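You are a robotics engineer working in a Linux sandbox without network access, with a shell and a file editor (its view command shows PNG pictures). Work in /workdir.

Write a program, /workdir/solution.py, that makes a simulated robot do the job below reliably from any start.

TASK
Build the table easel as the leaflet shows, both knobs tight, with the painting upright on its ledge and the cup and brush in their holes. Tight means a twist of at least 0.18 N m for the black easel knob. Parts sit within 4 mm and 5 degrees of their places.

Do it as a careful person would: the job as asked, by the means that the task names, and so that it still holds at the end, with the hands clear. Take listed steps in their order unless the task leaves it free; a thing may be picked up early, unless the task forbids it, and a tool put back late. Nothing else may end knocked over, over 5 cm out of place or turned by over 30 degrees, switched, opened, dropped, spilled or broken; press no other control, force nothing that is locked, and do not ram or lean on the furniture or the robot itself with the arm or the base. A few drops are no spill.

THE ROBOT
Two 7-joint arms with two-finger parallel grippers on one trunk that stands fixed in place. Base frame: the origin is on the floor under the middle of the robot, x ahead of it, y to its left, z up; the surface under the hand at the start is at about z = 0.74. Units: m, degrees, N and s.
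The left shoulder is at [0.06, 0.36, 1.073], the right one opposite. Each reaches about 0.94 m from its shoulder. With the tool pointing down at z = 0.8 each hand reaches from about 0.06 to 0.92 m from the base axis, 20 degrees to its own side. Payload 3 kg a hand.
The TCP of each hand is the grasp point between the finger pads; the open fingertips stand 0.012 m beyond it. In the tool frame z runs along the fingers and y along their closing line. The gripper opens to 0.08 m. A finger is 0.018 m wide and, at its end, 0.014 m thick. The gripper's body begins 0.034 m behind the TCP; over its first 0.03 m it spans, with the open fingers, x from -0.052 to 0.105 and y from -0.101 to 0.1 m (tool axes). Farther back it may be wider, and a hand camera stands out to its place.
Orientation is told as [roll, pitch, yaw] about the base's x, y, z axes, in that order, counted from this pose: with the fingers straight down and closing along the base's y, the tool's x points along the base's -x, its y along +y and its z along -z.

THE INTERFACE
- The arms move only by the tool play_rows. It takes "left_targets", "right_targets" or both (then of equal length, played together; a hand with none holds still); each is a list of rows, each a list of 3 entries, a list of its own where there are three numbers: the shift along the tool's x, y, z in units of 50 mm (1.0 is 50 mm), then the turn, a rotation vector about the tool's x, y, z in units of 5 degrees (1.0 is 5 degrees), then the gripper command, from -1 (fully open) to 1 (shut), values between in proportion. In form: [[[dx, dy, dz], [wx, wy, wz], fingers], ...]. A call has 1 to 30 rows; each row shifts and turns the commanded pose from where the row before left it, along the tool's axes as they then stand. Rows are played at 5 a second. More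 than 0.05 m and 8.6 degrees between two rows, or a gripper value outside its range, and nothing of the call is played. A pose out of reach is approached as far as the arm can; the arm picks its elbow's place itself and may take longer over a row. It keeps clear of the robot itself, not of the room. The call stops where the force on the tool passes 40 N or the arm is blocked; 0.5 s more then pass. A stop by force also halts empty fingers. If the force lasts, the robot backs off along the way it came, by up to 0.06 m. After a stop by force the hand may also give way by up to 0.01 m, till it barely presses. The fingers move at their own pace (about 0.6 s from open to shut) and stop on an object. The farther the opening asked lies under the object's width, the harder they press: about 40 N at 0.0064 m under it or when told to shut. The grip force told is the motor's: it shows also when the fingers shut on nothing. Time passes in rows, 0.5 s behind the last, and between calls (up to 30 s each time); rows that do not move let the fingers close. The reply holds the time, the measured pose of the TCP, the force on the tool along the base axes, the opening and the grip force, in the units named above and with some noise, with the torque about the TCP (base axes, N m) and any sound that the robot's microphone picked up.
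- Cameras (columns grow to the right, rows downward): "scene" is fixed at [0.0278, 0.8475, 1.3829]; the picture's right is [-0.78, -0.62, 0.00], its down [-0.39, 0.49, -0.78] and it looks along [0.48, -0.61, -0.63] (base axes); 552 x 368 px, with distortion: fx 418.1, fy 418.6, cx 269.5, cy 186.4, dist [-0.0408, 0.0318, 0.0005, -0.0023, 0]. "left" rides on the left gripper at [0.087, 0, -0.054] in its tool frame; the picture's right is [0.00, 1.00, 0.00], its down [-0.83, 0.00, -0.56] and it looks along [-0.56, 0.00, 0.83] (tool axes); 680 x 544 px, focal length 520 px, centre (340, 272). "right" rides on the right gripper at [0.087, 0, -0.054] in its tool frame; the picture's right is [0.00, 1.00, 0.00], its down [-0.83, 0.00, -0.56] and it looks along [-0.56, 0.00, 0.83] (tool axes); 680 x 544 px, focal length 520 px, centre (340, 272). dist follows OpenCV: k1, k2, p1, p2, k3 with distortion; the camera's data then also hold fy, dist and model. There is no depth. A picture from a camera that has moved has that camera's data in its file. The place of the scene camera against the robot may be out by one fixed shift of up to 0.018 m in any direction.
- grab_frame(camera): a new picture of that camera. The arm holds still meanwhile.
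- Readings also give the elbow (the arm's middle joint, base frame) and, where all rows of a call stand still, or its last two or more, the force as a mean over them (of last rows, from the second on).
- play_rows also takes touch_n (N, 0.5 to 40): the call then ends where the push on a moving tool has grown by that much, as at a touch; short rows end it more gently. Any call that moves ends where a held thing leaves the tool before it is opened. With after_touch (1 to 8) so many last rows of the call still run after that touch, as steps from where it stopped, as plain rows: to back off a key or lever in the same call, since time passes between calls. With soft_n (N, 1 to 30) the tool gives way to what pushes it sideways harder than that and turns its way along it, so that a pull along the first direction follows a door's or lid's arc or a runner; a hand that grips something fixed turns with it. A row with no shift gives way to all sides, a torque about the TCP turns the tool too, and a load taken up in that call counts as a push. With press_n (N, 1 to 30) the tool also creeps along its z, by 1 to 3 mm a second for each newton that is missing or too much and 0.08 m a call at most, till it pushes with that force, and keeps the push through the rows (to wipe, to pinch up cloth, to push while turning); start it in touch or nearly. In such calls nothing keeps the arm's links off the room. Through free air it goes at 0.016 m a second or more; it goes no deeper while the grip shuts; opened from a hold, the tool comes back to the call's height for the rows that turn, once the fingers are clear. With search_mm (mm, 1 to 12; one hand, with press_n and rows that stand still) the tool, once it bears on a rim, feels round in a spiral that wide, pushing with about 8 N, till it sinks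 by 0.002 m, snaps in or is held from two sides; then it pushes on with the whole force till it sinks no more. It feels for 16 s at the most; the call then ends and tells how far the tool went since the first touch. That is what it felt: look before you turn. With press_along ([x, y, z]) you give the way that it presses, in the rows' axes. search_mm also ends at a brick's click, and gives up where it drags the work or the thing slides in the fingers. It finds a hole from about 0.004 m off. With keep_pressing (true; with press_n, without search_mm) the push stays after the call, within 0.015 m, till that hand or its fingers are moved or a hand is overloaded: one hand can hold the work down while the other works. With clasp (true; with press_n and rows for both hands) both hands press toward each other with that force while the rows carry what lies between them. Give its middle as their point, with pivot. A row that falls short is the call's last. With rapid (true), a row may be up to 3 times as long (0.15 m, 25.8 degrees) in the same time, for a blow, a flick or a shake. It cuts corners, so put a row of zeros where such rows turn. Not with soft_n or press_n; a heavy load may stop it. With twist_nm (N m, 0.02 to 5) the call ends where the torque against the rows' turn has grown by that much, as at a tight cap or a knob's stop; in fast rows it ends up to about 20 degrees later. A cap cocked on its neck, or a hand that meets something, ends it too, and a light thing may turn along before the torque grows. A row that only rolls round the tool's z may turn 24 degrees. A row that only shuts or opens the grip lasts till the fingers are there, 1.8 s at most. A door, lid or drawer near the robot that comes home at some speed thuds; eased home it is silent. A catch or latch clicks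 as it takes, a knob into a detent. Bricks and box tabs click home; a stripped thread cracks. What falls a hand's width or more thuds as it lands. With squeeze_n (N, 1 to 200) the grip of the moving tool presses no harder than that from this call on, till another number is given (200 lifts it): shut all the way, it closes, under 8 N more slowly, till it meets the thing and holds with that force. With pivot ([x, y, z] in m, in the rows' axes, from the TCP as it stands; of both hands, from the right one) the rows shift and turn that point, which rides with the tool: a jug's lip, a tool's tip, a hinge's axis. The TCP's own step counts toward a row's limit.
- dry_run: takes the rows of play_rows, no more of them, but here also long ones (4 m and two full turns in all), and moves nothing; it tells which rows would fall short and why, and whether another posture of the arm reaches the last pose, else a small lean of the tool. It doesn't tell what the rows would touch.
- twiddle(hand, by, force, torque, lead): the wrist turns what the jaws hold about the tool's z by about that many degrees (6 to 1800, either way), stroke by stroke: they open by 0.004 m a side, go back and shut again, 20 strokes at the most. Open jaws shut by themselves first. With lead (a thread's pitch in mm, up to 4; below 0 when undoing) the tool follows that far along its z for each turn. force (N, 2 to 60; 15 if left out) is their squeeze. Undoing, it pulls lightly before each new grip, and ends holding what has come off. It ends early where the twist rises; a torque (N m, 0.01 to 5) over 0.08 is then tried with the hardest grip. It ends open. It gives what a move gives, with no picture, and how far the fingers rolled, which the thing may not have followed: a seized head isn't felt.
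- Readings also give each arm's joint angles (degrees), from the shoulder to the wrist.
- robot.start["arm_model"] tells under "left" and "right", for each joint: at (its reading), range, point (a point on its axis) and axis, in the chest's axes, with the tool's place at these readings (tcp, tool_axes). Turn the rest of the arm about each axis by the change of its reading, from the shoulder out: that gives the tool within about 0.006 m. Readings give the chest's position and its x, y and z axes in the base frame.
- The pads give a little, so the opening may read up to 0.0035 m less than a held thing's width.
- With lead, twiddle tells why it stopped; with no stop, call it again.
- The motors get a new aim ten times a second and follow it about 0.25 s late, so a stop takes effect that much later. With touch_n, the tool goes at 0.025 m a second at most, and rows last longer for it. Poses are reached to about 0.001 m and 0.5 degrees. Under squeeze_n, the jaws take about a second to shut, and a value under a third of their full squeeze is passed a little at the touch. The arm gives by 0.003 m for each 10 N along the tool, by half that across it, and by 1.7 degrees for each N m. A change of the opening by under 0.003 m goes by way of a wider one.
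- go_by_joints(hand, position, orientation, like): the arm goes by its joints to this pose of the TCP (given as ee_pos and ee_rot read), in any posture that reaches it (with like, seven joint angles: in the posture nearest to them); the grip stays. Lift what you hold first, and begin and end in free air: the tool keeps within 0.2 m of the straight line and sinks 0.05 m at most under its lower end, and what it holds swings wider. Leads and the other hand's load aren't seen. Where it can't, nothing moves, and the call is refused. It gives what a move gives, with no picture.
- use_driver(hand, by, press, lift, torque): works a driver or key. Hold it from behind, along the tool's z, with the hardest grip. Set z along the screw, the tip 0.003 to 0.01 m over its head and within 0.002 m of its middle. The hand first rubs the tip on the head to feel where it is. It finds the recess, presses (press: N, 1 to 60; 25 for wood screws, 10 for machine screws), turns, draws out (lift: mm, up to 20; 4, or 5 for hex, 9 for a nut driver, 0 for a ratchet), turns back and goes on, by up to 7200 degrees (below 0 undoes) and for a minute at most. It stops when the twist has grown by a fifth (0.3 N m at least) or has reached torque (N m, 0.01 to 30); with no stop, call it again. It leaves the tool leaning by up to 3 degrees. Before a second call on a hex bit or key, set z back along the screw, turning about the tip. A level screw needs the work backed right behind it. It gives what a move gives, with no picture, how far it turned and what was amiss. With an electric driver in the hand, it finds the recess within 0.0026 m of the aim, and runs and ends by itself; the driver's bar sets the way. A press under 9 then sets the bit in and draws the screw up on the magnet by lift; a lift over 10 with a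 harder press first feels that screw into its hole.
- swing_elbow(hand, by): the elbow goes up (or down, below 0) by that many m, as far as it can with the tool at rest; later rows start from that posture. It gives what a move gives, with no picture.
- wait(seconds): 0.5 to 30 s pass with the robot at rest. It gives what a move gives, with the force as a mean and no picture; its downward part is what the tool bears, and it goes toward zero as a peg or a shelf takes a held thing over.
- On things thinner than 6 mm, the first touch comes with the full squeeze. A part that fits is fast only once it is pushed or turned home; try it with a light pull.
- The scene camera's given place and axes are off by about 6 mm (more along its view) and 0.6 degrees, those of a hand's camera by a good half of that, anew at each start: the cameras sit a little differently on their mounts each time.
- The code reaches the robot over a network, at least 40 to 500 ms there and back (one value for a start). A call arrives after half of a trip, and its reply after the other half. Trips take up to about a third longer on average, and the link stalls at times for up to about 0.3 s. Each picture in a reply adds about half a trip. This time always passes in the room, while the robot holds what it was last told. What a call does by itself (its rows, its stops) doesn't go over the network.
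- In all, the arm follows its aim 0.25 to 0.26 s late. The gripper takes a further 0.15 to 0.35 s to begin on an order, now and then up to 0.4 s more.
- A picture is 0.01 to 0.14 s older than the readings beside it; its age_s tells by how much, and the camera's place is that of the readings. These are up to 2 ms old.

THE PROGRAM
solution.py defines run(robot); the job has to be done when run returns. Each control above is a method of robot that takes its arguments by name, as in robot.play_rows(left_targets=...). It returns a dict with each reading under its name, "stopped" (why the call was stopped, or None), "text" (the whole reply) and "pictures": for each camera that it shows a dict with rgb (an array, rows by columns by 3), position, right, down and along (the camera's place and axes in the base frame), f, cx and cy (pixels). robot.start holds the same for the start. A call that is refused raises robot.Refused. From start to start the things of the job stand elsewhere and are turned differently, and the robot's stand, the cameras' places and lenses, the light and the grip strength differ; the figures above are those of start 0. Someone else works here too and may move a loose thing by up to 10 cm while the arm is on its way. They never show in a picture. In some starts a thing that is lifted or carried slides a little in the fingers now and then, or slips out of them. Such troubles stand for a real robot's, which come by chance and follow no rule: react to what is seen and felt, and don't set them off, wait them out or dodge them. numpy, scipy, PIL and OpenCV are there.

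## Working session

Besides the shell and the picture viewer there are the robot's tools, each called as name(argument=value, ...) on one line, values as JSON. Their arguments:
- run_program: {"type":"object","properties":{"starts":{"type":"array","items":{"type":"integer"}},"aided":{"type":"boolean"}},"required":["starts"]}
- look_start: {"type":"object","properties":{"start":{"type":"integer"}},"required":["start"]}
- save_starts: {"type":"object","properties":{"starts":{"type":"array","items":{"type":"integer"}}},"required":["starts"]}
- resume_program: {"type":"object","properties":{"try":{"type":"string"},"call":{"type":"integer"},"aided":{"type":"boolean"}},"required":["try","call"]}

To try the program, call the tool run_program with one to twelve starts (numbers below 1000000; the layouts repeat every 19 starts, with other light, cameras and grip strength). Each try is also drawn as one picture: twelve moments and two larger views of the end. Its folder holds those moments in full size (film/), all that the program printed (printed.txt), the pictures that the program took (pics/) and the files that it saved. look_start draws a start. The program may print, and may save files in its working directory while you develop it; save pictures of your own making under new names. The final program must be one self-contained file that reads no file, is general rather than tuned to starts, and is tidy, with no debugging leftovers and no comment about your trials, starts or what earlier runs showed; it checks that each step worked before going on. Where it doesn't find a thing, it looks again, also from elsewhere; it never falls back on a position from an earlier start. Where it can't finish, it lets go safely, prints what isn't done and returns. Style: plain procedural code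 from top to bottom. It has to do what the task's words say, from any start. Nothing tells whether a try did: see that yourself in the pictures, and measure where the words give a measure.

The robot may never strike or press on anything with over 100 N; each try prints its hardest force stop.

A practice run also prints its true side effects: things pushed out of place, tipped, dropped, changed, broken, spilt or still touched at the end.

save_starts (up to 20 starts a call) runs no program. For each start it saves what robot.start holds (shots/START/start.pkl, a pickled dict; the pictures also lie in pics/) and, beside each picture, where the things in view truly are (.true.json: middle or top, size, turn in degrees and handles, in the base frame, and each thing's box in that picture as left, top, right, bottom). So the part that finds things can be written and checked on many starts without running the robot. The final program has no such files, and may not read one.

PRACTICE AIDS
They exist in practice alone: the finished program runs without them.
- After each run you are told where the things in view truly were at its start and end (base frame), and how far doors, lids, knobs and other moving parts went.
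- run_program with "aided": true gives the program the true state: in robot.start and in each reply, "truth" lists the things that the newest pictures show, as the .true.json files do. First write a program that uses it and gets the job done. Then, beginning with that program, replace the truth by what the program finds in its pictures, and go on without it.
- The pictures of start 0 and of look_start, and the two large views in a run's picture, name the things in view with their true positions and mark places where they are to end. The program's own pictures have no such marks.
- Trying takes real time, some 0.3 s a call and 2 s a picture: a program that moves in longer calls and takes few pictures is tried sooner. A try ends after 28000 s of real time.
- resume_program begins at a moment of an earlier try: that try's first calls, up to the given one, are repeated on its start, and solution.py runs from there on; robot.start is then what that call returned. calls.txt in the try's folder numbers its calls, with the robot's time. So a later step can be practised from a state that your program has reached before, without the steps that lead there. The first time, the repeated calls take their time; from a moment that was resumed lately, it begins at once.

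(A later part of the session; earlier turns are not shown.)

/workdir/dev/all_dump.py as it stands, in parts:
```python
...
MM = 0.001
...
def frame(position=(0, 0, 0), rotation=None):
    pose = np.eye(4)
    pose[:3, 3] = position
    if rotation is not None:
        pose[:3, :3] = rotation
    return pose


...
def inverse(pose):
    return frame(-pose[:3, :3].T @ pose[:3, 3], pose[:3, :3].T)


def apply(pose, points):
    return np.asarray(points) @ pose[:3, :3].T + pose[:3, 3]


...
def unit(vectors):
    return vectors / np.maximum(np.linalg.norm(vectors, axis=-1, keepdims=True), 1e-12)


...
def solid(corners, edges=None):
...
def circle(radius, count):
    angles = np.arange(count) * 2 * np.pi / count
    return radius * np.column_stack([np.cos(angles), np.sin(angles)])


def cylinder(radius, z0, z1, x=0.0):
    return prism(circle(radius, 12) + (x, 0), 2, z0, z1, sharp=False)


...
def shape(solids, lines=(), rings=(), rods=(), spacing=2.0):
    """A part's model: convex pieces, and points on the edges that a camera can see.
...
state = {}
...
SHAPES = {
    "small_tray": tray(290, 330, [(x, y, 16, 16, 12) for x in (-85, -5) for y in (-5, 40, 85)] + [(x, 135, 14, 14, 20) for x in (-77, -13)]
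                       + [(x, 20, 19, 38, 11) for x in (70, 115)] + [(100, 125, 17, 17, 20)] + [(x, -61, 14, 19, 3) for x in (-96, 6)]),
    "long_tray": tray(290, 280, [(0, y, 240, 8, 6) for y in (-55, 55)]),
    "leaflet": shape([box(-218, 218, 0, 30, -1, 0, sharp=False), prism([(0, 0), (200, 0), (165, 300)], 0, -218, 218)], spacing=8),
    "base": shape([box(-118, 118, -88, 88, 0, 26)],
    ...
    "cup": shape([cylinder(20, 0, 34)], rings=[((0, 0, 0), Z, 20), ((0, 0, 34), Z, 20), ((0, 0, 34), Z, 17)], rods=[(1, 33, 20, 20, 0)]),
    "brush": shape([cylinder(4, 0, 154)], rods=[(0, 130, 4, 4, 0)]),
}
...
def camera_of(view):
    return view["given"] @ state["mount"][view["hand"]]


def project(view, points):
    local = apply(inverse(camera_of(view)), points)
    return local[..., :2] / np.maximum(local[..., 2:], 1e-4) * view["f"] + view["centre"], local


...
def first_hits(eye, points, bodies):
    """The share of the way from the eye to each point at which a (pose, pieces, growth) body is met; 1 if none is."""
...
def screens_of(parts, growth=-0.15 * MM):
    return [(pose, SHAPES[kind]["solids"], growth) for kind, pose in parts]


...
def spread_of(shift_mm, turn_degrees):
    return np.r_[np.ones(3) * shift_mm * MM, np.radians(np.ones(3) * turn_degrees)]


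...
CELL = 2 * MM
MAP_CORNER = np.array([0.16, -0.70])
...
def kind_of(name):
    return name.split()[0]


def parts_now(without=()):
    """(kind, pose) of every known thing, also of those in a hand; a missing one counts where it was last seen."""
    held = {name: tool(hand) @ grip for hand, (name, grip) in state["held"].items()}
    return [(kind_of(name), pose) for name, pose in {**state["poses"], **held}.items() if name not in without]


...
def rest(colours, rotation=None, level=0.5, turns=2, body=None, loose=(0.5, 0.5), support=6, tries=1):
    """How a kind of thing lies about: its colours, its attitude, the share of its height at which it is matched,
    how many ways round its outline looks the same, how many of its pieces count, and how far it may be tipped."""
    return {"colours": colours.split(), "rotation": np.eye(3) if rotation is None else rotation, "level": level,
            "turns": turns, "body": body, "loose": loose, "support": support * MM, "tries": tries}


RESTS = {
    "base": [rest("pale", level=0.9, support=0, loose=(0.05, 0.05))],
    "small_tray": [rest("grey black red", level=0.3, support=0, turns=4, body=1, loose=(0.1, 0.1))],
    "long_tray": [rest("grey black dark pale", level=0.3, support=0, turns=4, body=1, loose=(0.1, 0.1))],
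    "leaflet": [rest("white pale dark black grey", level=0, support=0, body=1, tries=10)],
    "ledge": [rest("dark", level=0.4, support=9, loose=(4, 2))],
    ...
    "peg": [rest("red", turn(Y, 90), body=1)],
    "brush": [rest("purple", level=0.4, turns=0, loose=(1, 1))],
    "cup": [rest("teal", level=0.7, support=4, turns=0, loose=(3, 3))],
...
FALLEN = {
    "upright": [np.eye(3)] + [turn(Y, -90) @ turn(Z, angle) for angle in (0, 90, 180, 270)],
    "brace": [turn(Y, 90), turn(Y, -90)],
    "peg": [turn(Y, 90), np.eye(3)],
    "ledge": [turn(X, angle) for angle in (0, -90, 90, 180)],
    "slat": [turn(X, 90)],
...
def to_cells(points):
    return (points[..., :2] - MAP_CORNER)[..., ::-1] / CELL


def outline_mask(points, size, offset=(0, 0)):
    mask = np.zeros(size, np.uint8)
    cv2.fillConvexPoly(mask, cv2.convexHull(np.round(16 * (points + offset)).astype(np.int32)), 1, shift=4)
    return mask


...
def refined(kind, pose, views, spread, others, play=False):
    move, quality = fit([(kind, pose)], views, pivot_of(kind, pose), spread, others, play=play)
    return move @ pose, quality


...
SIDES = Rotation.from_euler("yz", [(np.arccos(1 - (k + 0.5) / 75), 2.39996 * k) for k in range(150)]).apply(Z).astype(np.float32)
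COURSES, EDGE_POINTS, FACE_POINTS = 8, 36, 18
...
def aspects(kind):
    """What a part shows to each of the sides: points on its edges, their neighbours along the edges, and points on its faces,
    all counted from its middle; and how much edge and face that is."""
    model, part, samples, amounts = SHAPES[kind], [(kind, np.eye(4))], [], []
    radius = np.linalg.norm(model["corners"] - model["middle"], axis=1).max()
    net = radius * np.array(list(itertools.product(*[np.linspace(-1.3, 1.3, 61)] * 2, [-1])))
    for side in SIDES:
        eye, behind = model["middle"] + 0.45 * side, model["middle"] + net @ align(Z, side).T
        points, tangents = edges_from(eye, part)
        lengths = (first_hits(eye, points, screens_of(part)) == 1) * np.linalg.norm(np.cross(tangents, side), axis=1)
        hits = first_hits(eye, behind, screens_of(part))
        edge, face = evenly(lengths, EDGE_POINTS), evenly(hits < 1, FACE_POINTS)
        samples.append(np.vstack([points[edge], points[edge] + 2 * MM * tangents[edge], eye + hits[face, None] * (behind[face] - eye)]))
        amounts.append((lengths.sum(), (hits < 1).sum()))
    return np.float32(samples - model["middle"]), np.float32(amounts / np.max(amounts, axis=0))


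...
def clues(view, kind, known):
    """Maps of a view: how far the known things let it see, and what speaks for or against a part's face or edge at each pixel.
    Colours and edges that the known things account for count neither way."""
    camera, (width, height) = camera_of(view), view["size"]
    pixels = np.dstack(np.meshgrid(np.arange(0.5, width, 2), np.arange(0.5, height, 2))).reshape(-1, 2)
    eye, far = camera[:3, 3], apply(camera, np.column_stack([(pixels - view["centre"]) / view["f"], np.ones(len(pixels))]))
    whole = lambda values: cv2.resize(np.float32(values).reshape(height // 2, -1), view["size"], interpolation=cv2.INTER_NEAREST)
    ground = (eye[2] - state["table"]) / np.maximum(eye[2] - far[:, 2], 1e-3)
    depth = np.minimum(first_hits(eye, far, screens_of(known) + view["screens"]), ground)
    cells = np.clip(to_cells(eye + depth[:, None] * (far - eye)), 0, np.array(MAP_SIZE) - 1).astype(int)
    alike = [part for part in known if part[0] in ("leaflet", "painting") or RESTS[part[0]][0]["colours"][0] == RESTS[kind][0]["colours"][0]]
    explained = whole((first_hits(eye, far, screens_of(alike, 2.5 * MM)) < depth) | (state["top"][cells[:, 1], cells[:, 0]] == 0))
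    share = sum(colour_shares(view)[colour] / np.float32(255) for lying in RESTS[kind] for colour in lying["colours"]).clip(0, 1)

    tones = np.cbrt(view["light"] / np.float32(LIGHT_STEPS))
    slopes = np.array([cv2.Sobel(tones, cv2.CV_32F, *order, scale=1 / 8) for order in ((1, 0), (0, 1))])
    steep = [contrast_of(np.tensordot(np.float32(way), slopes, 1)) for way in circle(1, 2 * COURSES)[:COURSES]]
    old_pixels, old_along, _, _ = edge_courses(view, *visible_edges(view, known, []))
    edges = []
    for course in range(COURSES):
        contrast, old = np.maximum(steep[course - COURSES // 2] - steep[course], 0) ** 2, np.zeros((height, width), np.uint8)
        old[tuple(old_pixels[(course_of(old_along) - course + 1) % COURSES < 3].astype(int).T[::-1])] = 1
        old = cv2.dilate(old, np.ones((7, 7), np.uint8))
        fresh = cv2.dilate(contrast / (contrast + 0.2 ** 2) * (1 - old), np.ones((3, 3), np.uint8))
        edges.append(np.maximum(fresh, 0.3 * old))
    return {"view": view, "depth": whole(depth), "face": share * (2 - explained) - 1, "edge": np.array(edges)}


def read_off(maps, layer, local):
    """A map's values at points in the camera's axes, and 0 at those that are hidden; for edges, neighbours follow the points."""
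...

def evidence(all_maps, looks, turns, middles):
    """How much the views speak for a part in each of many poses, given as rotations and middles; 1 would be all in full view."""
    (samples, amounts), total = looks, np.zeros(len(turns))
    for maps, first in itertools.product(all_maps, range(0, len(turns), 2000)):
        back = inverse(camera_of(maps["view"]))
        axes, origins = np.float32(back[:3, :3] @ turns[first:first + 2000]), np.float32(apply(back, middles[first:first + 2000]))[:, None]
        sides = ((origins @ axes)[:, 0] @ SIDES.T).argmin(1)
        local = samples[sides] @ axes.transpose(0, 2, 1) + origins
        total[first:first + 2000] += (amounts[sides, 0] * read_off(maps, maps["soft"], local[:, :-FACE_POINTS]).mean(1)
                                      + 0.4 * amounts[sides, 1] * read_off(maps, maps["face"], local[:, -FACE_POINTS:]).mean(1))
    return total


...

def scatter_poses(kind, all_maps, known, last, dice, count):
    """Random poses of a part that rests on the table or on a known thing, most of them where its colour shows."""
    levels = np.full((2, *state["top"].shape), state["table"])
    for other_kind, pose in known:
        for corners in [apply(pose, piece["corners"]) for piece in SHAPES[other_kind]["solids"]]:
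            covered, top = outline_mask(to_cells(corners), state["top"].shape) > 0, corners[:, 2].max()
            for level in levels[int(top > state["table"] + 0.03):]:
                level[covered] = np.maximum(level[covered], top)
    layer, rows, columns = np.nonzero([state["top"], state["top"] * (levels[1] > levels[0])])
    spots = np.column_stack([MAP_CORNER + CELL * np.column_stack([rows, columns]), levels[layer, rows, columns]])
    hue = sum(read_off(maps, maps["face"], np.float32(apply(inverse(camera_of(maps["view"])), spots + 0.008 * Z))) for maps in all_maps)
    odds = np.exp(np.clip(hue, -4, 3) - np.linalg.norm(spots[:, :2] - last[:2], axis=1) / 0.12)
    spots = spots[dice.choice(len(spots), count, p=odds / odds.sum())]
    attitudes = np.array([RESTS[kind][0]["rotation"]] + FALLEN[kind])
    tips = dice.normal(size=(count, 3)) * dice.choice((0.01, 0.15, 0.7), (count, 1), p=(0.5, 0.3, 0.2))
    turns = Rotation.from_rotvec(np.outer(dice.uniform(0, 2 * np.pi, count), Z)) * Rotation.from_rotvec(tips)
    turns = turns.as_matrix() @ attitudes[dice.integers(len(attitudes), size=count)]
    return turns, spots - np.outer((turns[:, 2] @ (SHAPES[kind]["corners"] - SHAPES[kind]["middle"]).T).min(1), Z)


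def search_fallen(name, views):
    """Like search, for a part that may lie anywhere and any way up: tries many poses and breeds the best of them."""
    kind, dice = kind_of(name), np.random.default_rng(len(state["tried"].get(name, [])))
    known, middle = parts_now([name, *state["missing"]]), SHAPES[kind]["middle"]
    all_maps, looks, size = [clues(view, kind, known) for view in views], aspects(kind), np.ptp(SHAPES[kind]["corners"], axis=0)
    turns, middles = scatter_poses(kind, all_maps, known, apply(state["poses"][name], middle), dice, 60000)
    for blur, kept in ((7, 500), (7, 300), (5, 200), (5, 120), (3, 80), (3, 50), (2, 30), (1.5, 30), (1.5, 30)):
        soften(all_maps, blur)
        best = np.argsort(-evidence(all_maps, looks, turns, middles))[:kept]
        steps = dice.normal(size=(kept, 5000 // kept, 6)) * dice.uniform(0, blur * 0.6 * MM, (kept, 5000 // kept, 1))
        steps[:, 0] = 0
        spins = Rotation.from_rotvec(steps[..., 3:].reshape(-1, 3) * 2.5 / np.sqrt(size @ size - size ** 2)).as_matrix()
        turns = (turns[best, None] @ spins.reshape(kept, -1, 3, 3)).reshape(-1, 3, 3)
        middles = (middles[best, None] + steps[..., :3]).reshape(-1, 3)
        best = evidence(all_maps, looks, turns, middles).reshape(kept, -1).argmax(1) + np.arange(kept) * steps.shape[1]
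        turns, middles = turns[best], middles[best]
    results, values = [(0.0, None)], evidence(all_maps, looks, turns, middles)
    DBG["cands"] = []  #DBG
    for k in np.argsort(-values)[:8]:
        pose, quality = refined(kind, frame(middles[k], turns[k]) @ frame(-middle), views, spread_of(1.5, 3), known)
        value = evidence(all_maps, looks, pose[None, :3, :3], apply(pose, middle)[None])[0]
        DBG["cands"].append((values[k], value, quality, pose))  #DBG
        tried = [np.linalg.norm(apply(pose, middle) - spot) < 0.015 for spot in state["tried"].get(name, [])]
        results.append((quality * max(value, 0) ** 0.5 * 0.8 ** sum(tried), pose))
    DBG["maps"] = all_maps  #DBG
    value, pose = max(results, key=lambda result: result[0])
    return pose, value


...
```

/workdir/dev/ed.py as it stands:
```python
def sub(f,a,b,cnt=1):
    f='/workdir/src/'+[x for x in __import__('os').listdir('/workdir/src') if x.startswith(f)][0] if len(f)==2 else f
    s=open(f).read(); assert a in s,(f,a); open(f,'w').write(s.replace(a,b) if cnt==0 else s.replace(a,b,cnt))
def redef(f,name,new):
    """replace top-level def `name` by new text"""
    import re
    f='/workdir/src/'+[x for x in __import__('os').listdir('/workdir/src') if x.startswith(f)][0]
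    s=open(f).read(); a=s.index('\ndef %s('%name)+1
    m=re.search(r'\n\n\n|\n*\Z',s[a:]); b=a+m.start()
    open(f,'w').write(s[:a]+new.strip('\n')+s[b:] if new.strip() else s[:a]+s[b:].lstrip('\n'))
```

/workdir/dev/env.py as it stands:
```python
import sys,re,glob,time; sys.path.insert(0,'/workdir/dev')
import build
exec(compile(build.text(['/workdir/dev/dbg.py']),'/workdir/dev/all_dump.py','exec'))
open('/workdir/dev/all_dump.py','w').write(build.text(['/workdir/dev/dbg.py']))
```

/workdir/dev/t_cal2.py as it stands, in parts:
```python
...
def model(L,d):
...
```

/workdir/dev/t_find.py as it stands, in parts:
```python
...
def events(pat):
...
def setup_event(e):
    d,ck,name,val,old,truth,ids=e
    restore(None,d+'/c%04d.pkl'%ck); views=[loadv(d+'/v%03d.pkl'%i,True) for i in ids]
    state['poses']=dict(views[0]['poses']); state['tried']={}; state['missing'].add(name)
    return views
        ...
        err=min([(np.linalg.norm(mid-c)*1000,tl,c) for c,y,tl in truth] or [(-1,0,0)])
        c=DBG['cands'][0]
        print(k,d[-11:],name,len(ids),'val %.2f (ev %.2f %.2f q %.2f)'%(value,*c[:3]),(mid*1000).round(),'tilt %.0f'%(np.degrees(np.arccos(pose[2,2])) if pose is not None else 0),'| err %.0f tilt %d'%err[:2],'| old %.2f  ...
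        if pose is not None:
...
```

View /workdir/dev/a.png

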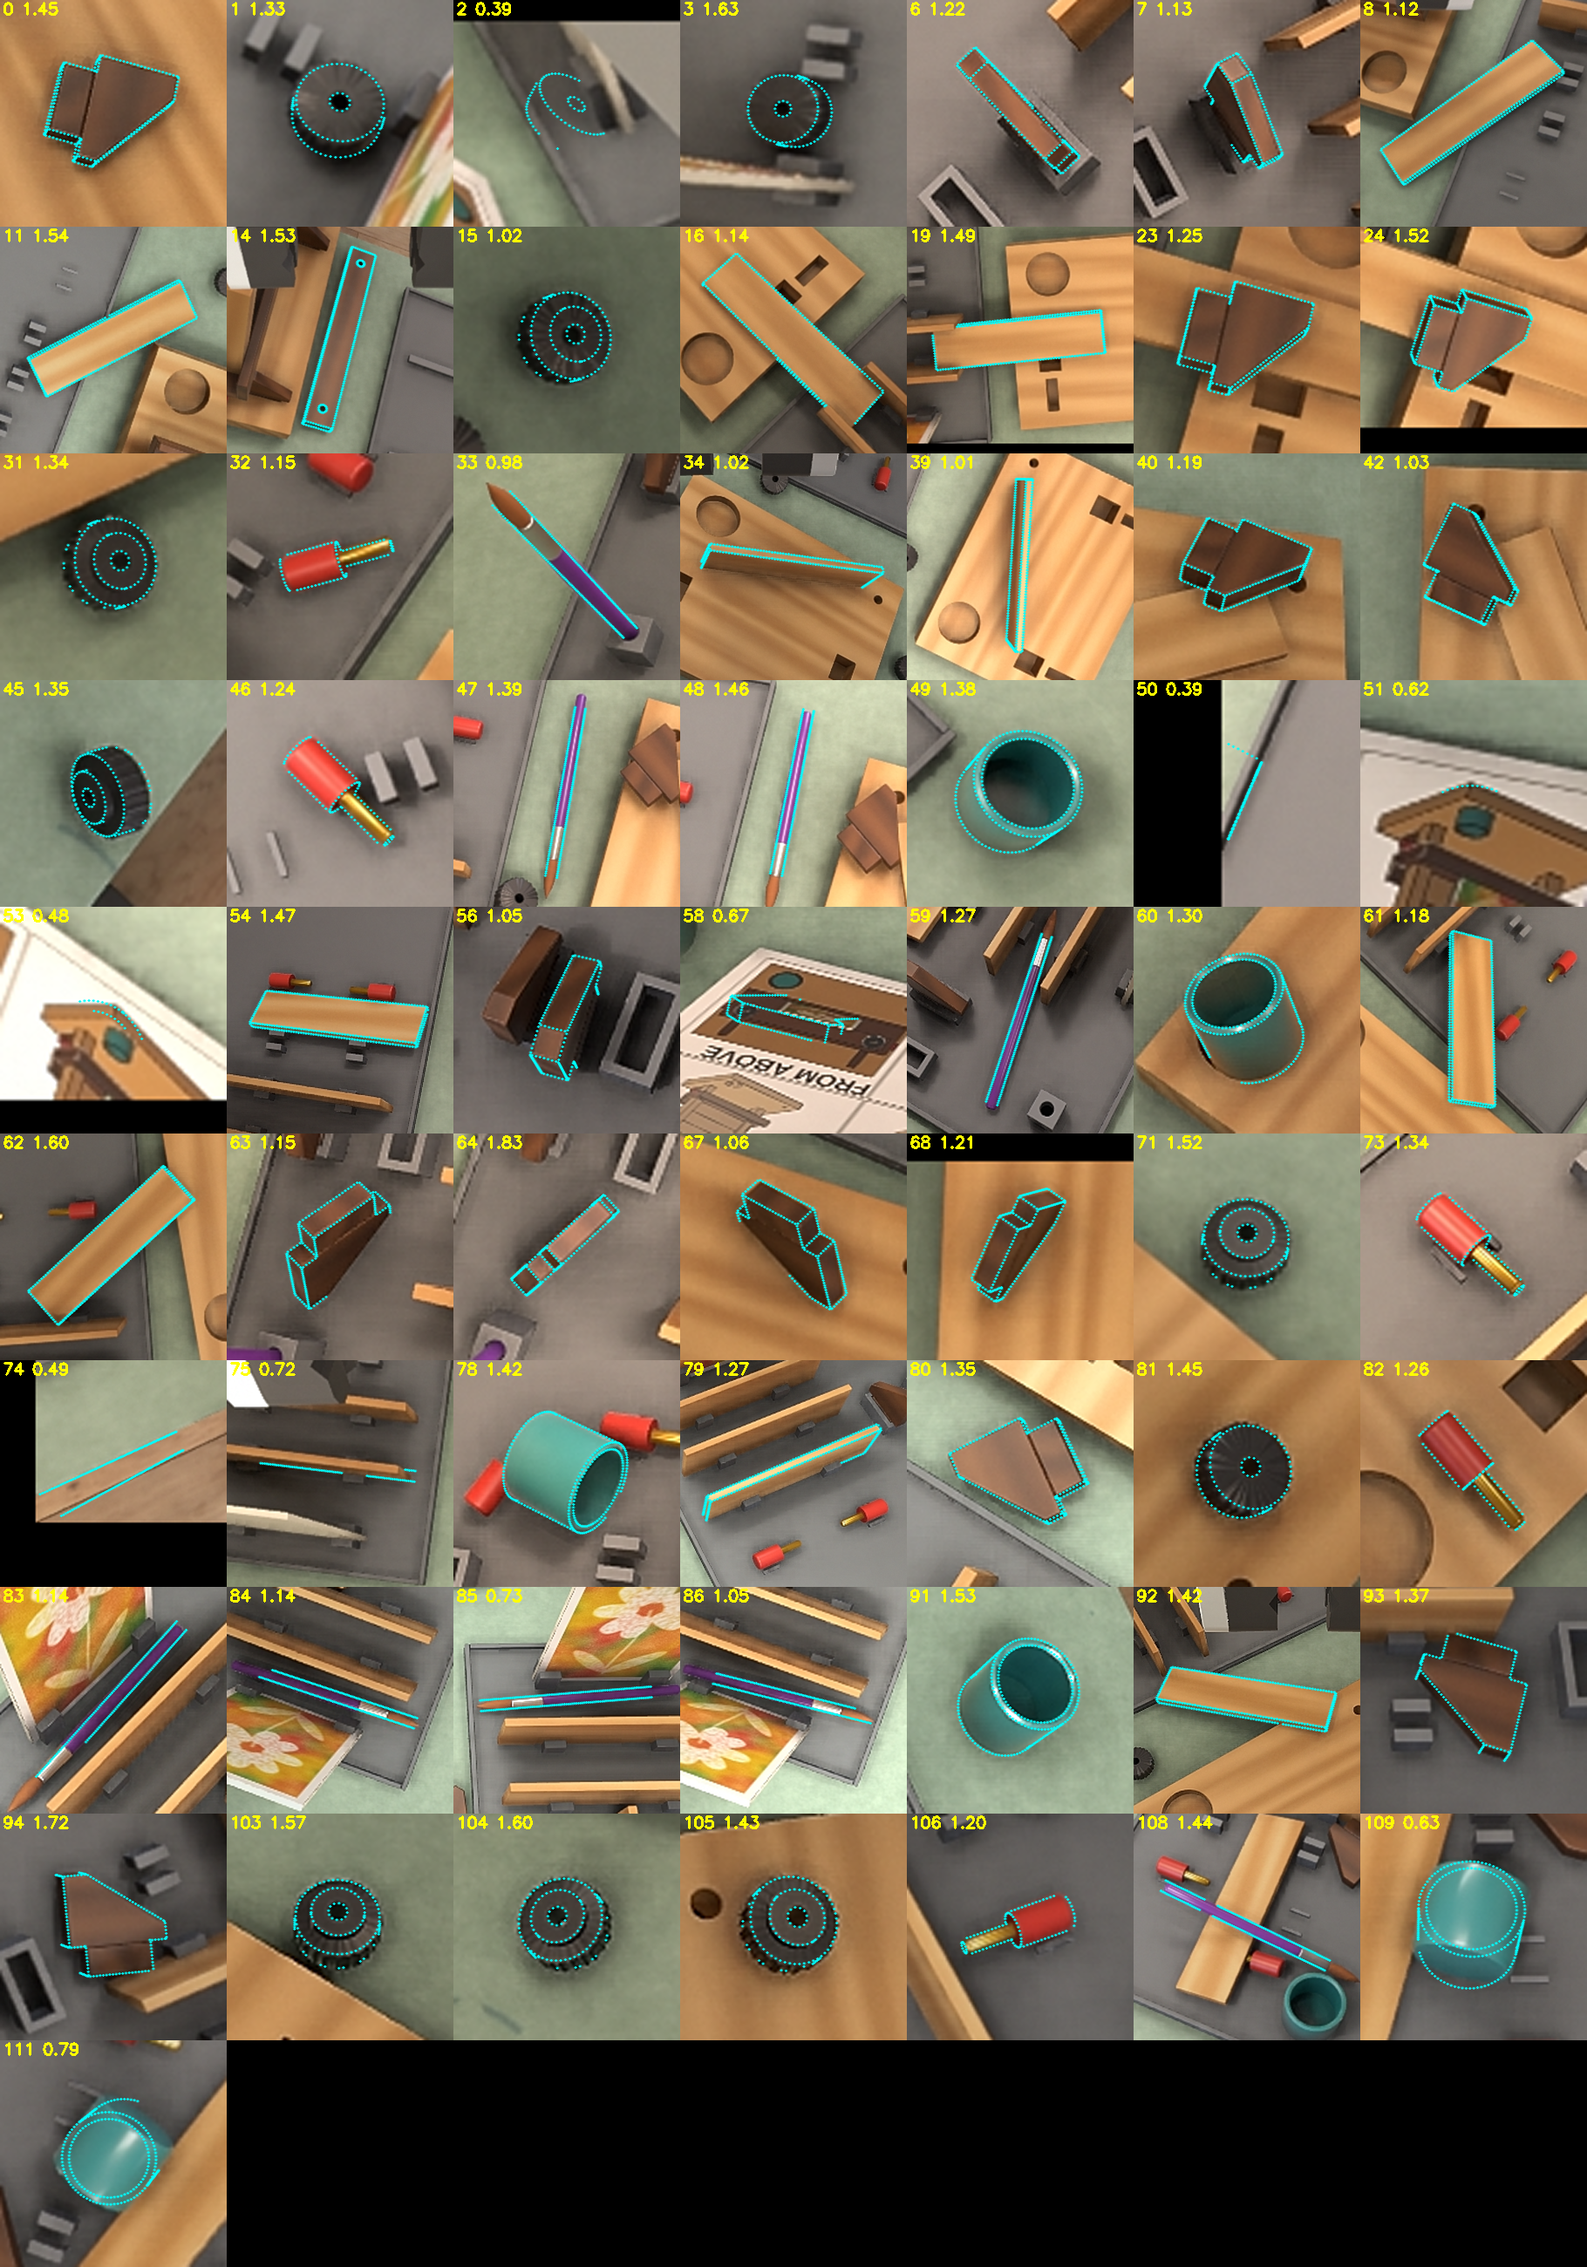

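```bash
cd /workdir/dev; cat > t_b.py <<'EOF'
from t_find import *
E=events('04[68]_start*'); ims=[]
for k in (47,59,108,33):
    e=E[k]; views=setup_event(e); c,yaw,tl=e[5][0]
    pose,value=search_fallen('brush',views); ax=pose[:3,2]
    for v in views:
        zs=np.arange(-90,90,0.25); ws=np.arange(-8,8,0.25)
        side=unit(np.cross(ax,np.array(c)-camera_of(v)[:3,3]))
        pts=np.array(c)+zs[None,:,None]*MM*ax+ws[:,None,None]*MM*side
        px=project(v,pts)[0].astype(np.float32)
        im=cv2.remap(v['rgb'][...,::-1].copy(),px,None,cv2.INTER_CUBIC)
        for z in range(-80,81,10): im[:5 if z%40 else 12,int((z+90)*4)]=(0,255,255)
        ims.append(im)
cv2.imwrite('a.png',cv2.resize(np.vstack(ims),None,fx=2,fy=1.5))
EOF
export OMP_NUM_THREADS=1 OPENBLAS_NUM_THREADS=1; python3 t_b.py
```

```text
(no output)
```

View /workdir/dev/a.png

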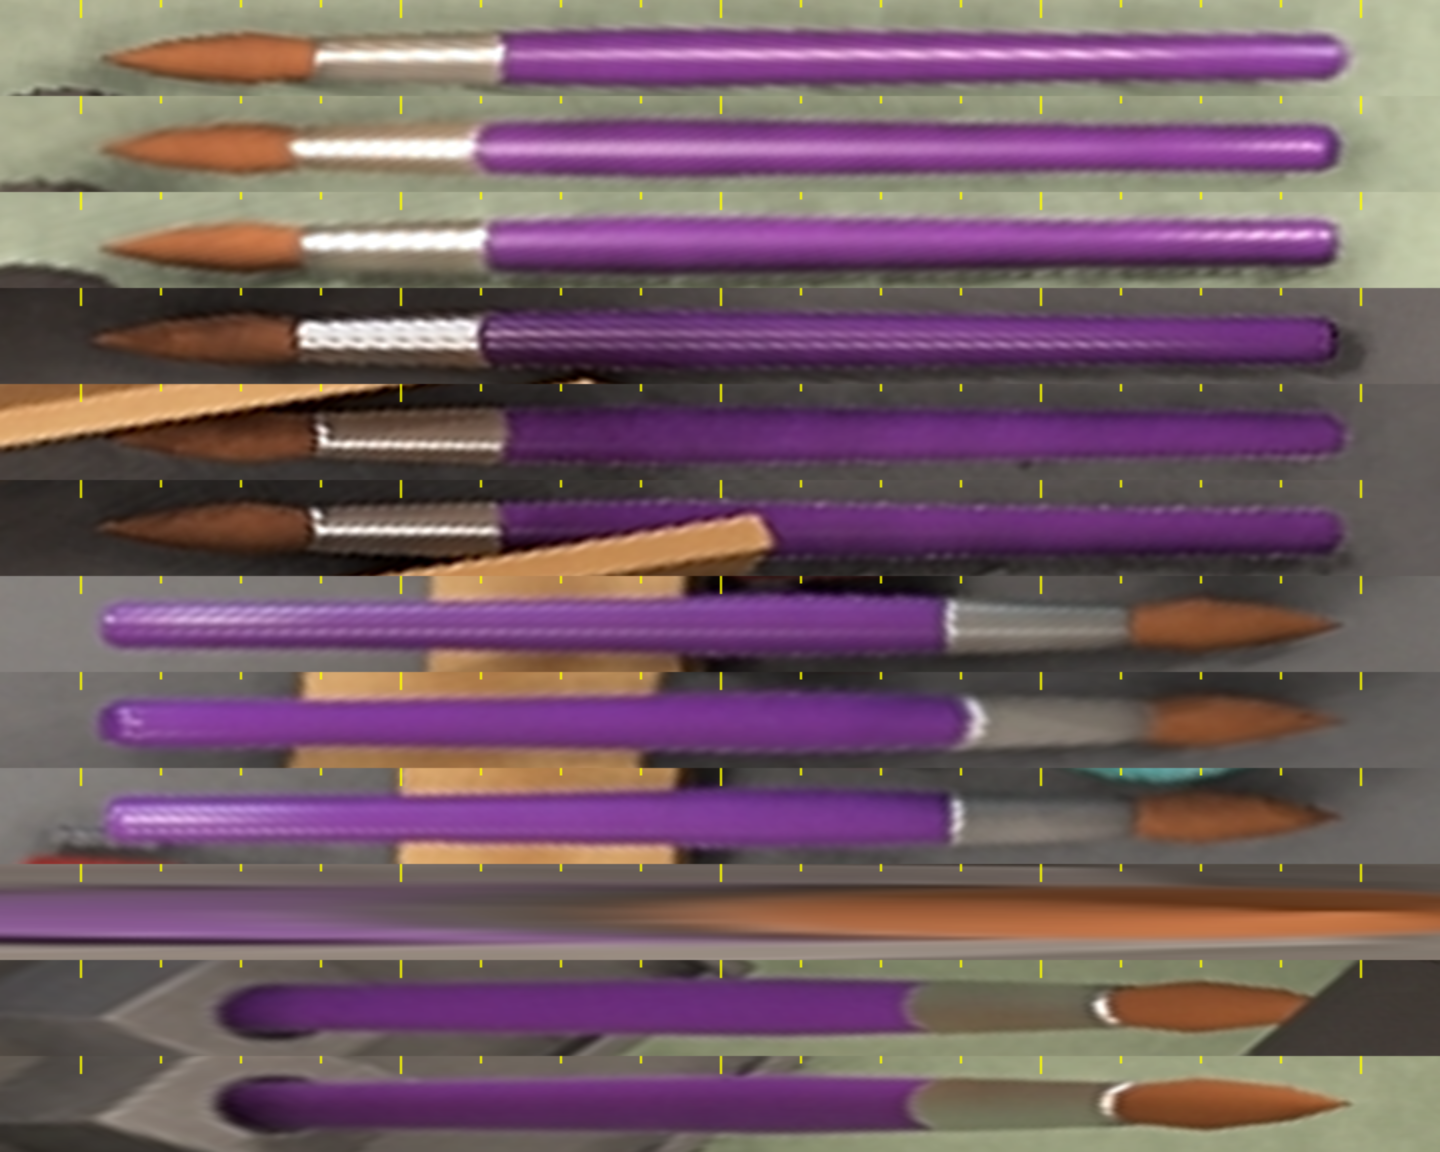

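```bash
cd /workdir/dev; python3 - <<'EOF'
from ed import *
sub('20','''    "brush": shape([cylinder(4, 0, 154)], rods=[(0, 130, 4, 4, 0)]),''','''    "brush": shape([cylinder(4, 0, 105.5), solid([(*point, z) for point in circle(4, 12) for z in (105.5, 137)] + [(0, 0, 154)])],
                   rings=[((0, 0, z), Z, r) for z, r in ((0, 3), (105.5, 4), (128.5, 4))], rods=[(1, 136, 4, 4, 0), (139, 152, 3.8, 0.8, 0)]),''')
sub('50','''[rest("purple", level=0.4, turns=0, loose=(1, 1))]''','''[rest("purple", level=0.4, turns=0, body=1, loose=(1, 1))]''')
sub('55','''        hits = first_hits(eye, behind, screens_of(part))''','''        hits = first_hits(eye, behind, [(np.eye(4), model["solids"][:RESTS[kind][0]["body"]], 0)])''')
redef('55','scatter_poses','''def likely_spots(all_maps, known, last, dice, count):
    """Random points on the table and on the known things, most of them near a last place and where a part's colour shows."""
    levels = np.full((2, *state["top"].shape), state["table"])
    for kind, pose in known:
        for corners in [apply(pose, piece["corners"]) for piece in SHAPES[kind]["solids"]]:
            covered, top = outline_mask(to_cells(corners), state["top"].shape) > 0, corners[:, 2].max()
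            for level in levels[int(top > state["table"] + 0.03):]:
                level[covered] = np.maximum(level[covered], top)
    layer, rows, columns = np.nonzero([state["top"], state["top"] * (levels[1] > levels[0])])
    spots = np.column_stack([MAP_CORNER + CELL * np.column_stack([rows, columns]), levels[layer, rows, columns]])
    hue = sum(read_off(maps, maps["face"], np.float32(apply(inverse(camera_of(maps["view"])), spots + 0.008 * Z))) for maps in all_maps)
    odds = np.exp(np.clip(hue, -4, 3) - np.linalg.norm(spots[:, :2] - last[:2], axis=1) / 0.15)
    return spots[dice.choice(len(spots), count, p=odds / odds.sum())]


def breed(all_maps, looks, turns, middles, size, dice):
    """Improves the best of many poses by ever smaller random steps, and returns the few best."""
    for stage, (blur, kept) in enumerate(((7, 200), (7, 100), (5, 60), (5, 40), (3, 25), (3, 16), (1.5, 10), (1.5, 8))):
        best = np.argsort(-evidence(all_maps, looks, turns, middles, blur))[:kept]
        steps = dice.normal(size=(kept, 1600 // kept, 6)) * dice.uniform(0, blur * 0.6 * MM, (kept, 1600 // kept, 1))
        steps[:, 0] = 0
        spins = Rotation.from_rotvec(steps[..., 3:].reshape(-1, 3) * 2.5 / np.sqrt(size @ size - size ** 2)).as_matrix()
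        turns = (turns[best, None] @ spins.reshape(kept, -1, 3, 3)).reshape(-1, 3, 3)
        middles = (middles[best, None] + steps[..., :3]).reshape(-1, 3)
        values = evidence(all_maps, looks, turns, middles, blur).reshape(kept, -1)
        best = (values.argmax(1) + np.arange(kept) * values.shape[1])[np.argsort(-values.max(1))]
        turns, middles = turns[best], middles[best]
    return [frame(middle, rotation) for middle, rotation in zip(middles[:4], turns)]
''')
redef('55','search_fallen','''def search_fallen(name, views):
    """Like search, for a part that may lie anywhere and any way up."""
    kind, tried, known = kind_of(name), state["tried"].get(name, []), parts_now([name, *state["missing"]])
    middle, corners, dice = SHAPES[kind]["middle"], SHAPES[kind]["corners"], np.random.default_rng(len(tried))
    all_maps, looks, results = [clues(view, kind, known) for view in views], aspects(kind), []
    DBG["cands"] = []  #DBG
    for attitude in np.unique([RESTS[kind][0]["rotation"]] + FALLEN[kind], axis=0):
        spots = likely_spots(all_maps, known, apply(state["poses"][name], middle), dice, 30000)
        tips = dice.normal(size=spots.shape) * dice.choice((0.01, 0.15, 0.7), (len(spots), 1), p=(0.5, 0.3, 0.2))
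        turns = (Rotation.from_rotvec(np.outer(dice.uniform(-np.pi, np.pi, len(spots)), Z)) * Rotation.from_rotvec(tips)).as_matrix() @ attitude
        middles = spots - np.outer((turns[:, 2] @ (corners - middle).T).min(1), Z)
        for guess in breed(all_maps, looks, turns, middles, np.ptp(corners, axis=0), dice):
            pose, quality = refined(kind, guess @ frame(-middle), views, spread_of(1.5, 3), known)
            value = evidence(all_maps, looks, pose[None, :3, :3], apply(pose, middle)[None], 1.5)[0]
            DBG["cands"].append((value, quality, pose))  #DBG
            results.append((pose, quality * max(value, 0) ** 0.5 * 0.85 ** sum(np.linalg.norm(apply(pose, middle) - spot) < 0.015 for spot in tried)))
    DBG["maps"] = all_maps  #DBG
    return max(results, key=lambda result: result[1])
''')
redef('55','soften','')
redef('55','evidence','''def evidence(all_maps, looks, turns, middles, blur):
    """How much the views speak for a part in each of many poses, given as rotations and middles; a full view counts about 1."""
    (samples, amounts), total = looks, np.zeros(len(turns))
    for maps, batch in itertools.product(all_maps, [slice(first, first + 2000) for first in range(0, len(turns), 2000)]):
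        back = inverse(camera_of(maps["view"]))
        axes, origins = np.float32(back[:3, :3] @ turns[batch]), np.float32(apply(back, middles[batch]))[:, None]
        sides = ((origins @ axes)[:, 0] @ SIDES.T).argmin(1)
        local = samples[sides] @ axes.transpose(0, 2, 1) + origins
        total[batch] += amounts[sides, 0] * read_off(maps, maps["edges"][blur], local[:, :-FACE_POINTS]).mean(1) / 100
        total[batch] += amounts[sides, 1] * read_off(maps, maps["face"], local[:, -FACE_POINTS:]).mean(1) * 0.4
    return total
''')
sub('55','''    return {"view": view, "depth": whole(depth), "face": share * (2 - explained) - 1, "edge": np.array(edges)}''','''    soft = lambda edge, blur: np.int8(100 * cv2.GaussianBlur(cv2.dilate(edge, np.ones((int(blur),) * 2, np.uint8)), (0, 0), blur / 2) - 30)
    return {"view": view, "depth": whole(depth), "face": share * (2 - explained) - 1,
            "edges": {blur: np.array([soft(edge, blur) for edge in edges]) for blur in (7, 5, 3, 1.5)}}''')
sub('55','for stage, (blur, kept) in enumerate(((7, 200), (7, 100), (5, 60), (5, 40), (3, 25), (3, 16), (1.5, 10), (1.5, 8))):','for blur, kept in ((7, 200), (7, 100), (5, 60), (5, 40), (3, 25), (3, 16), (1.5, 10), (1.5, 8)):')
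sub('/workdir/dev/t_find.py',"c=DBG['cands'][0]","c=max(DBG['cands'],key=lambda c:max(c[0],0)**.5*c[1])")
sub('/workdir/dev/t_find.py',"(ev %.2f %.2f q %.2f)'%(value,*c[:3])","(ev %.2f q %.2f)'%(value,*c[:2])")
EOF
export OMP_NUM_THREADS=1 OPENBLAS_NUM_THREADS=1; (python3 t_find.py '04[68]_start*' 15 33 47 48 59 83 85 108 109 111 58 74 75 > o1.txt; cp a.png a1.png) & python3 t_find.py '04[68]_start*' 0 2 6 8 16 34 39 42 50 51 63 67 > o2.txt; wait; cat o1.txt o2.txt
```

```text
15 046_start60 knob 1 3 val 1.56 (ev 2.60 q 0.97) [346. 180. 748.] tilt 5 | err 57 tilt 0 | old 0.89  3.8s
33 048_start38 brush 3 val 1.03 (ev 1.18 q 0.95) [ 659. -164.  826.] tilt 4 | err 3 tilt 4 | old 0.77  2.9s
47 048_start40 brush 3 val 1.53 (ev 2.91 q 0.90) [402.  12. 746.] tilt 89 | err 1 tilt 89 | old 0.69  3.0s
48 048_start40 brush 3 val 1.59 (ev 2.94 q 0.93) [365.  10. 746.] tilt 89 | err 2 tilt 89 | old 0.73  3.0s
58 048_start43 brace 1 8 val 1.05 (ev 1.18 q 0.97) [ 550. -249.  770.] tilt 0 | err 1 tilt 0 | old 0.74  8.7s
59 048_start43 brush 3 val 1.40 (ev 2.78 q 0.84) [ 608. -203.  752.] tilt 89 | err 1 tilt 89 | old 0.64  3.2s
74 048_start46 brush 3 val 0.34 (ev 0.19 q 0.78) [325. 364. 809.] tilt 6 | err 852 tilt 89 | old 0.00  2.9s
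75 048_start46 brush 8 val 0.60 (ev 0.39 q 0.96) [620.  -8. 754.] tilt 90 | err 888 tilt 89 | old 0.08  7.3s
83 048_start49 brush 3 val 1.28 (ev 2.12 q 0.88) [ 610. -155.  751.] tilt 90 | err 1 tilt 89 | old 0.59  3.5s
85 048_start49 brush 3 val 0.99 (ev 1.44 q 0.83) [ 611. -153.  751.] tilt 89 | err 1 tilt 89 | old 0.41  3.5s
108 048_start52 brush 3 val 1.59 (ev 2.75 q 0.96) [ 497. -151.  764.] tilt 103 | err 0 tilt 103 | old 0.65  3.5s
109 048_start52 cup 3 val 1.36 (ev 2.25 q 0.91) [ 533. -141.  766.] tilt 88 | err 1 tilt 90 | old 0.64  4.1s
111 048_start52 cup 8 val 1.81 (ev 3.60 q 0.95) [ 533. -141.  766.] tilt 91 | err 1 tilt 90 | old 0.36  9.7s
0 046_start52 brace 1 3 val 1.52 (ev 2.35 q 0.99) [631. 161. 772.] tilt 90 | err 1 tilt 90 | old 0.80  4.0s
2 046_start53 knob 2 3 val 0.38 (ev 0.57 q 0.50) [731. -71. 760.] tilt 97 | err 375 tilt 0 | old 0.60  3.7s
6 046_start54 brace 2 3 val 1.26 (ev 1.81 q 0.94) [ 509. -183.  776.] tilt 19 | err 2 tilt 21 | old 0.32  3.7s
8 046_start57 slat 2 3 val 1.11 (ev 2.11 q 0.76) [522.  93. 752.] tilt 82 | err 1 tilt 97 | old 0.67  3.2s
16 048_start38 slat 1 3 val 1.13 (ev 1.61 q 0.89) [593. 122. 768.] tilt 90 | err 1 tilt 90 | old 0.70  3.2s
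34 048_start40 slat 2 3 val 1.04 (ev 1.12 q 0.98) [449.  98. 784.] tilt 0 | err 1 tilt 0 | old 0.61  3.2s
39 048_start40 slat 2 8 val 1.01 (ev 1.25 q 0.91) [449.  98. 787.] tilt 1 | err 2 tilt 0 | old 0.63  7.5s
42 048_start40 brace 2 8 val 1.09 (ev 1.33 q 0.95) [380.  82. 778.] tilt 79 | err 2 tilt 81 | old 0.41  8.9s
50 048_start40 cup 3 val 0.31 (ev 0.10 q 0.96) [ 569. -115.  768.] tilt 119 | err 409 tilt 44 | old 0.07  3.7s
51 048_start40 cup 8 val 0.60 (ev 0.36 q 1.00) [687.  59. 751.] tilt 25 | err 690 tilt 61 | old 0.07  9.4s
63 048_start46 brace 2 3 val 1.16 (ev 1.54 q 0.94) [ 608. -149.  758.] tilt 143 | err 1 tilt 143 | old 0.37  4.1s
67 048_start46 brace 2 3 val 1.00 (ev 1.20 q 0.91) [460. 151. 777.] tilt 142 | err 1 tilt 143 | old 0.50  4.1s
```

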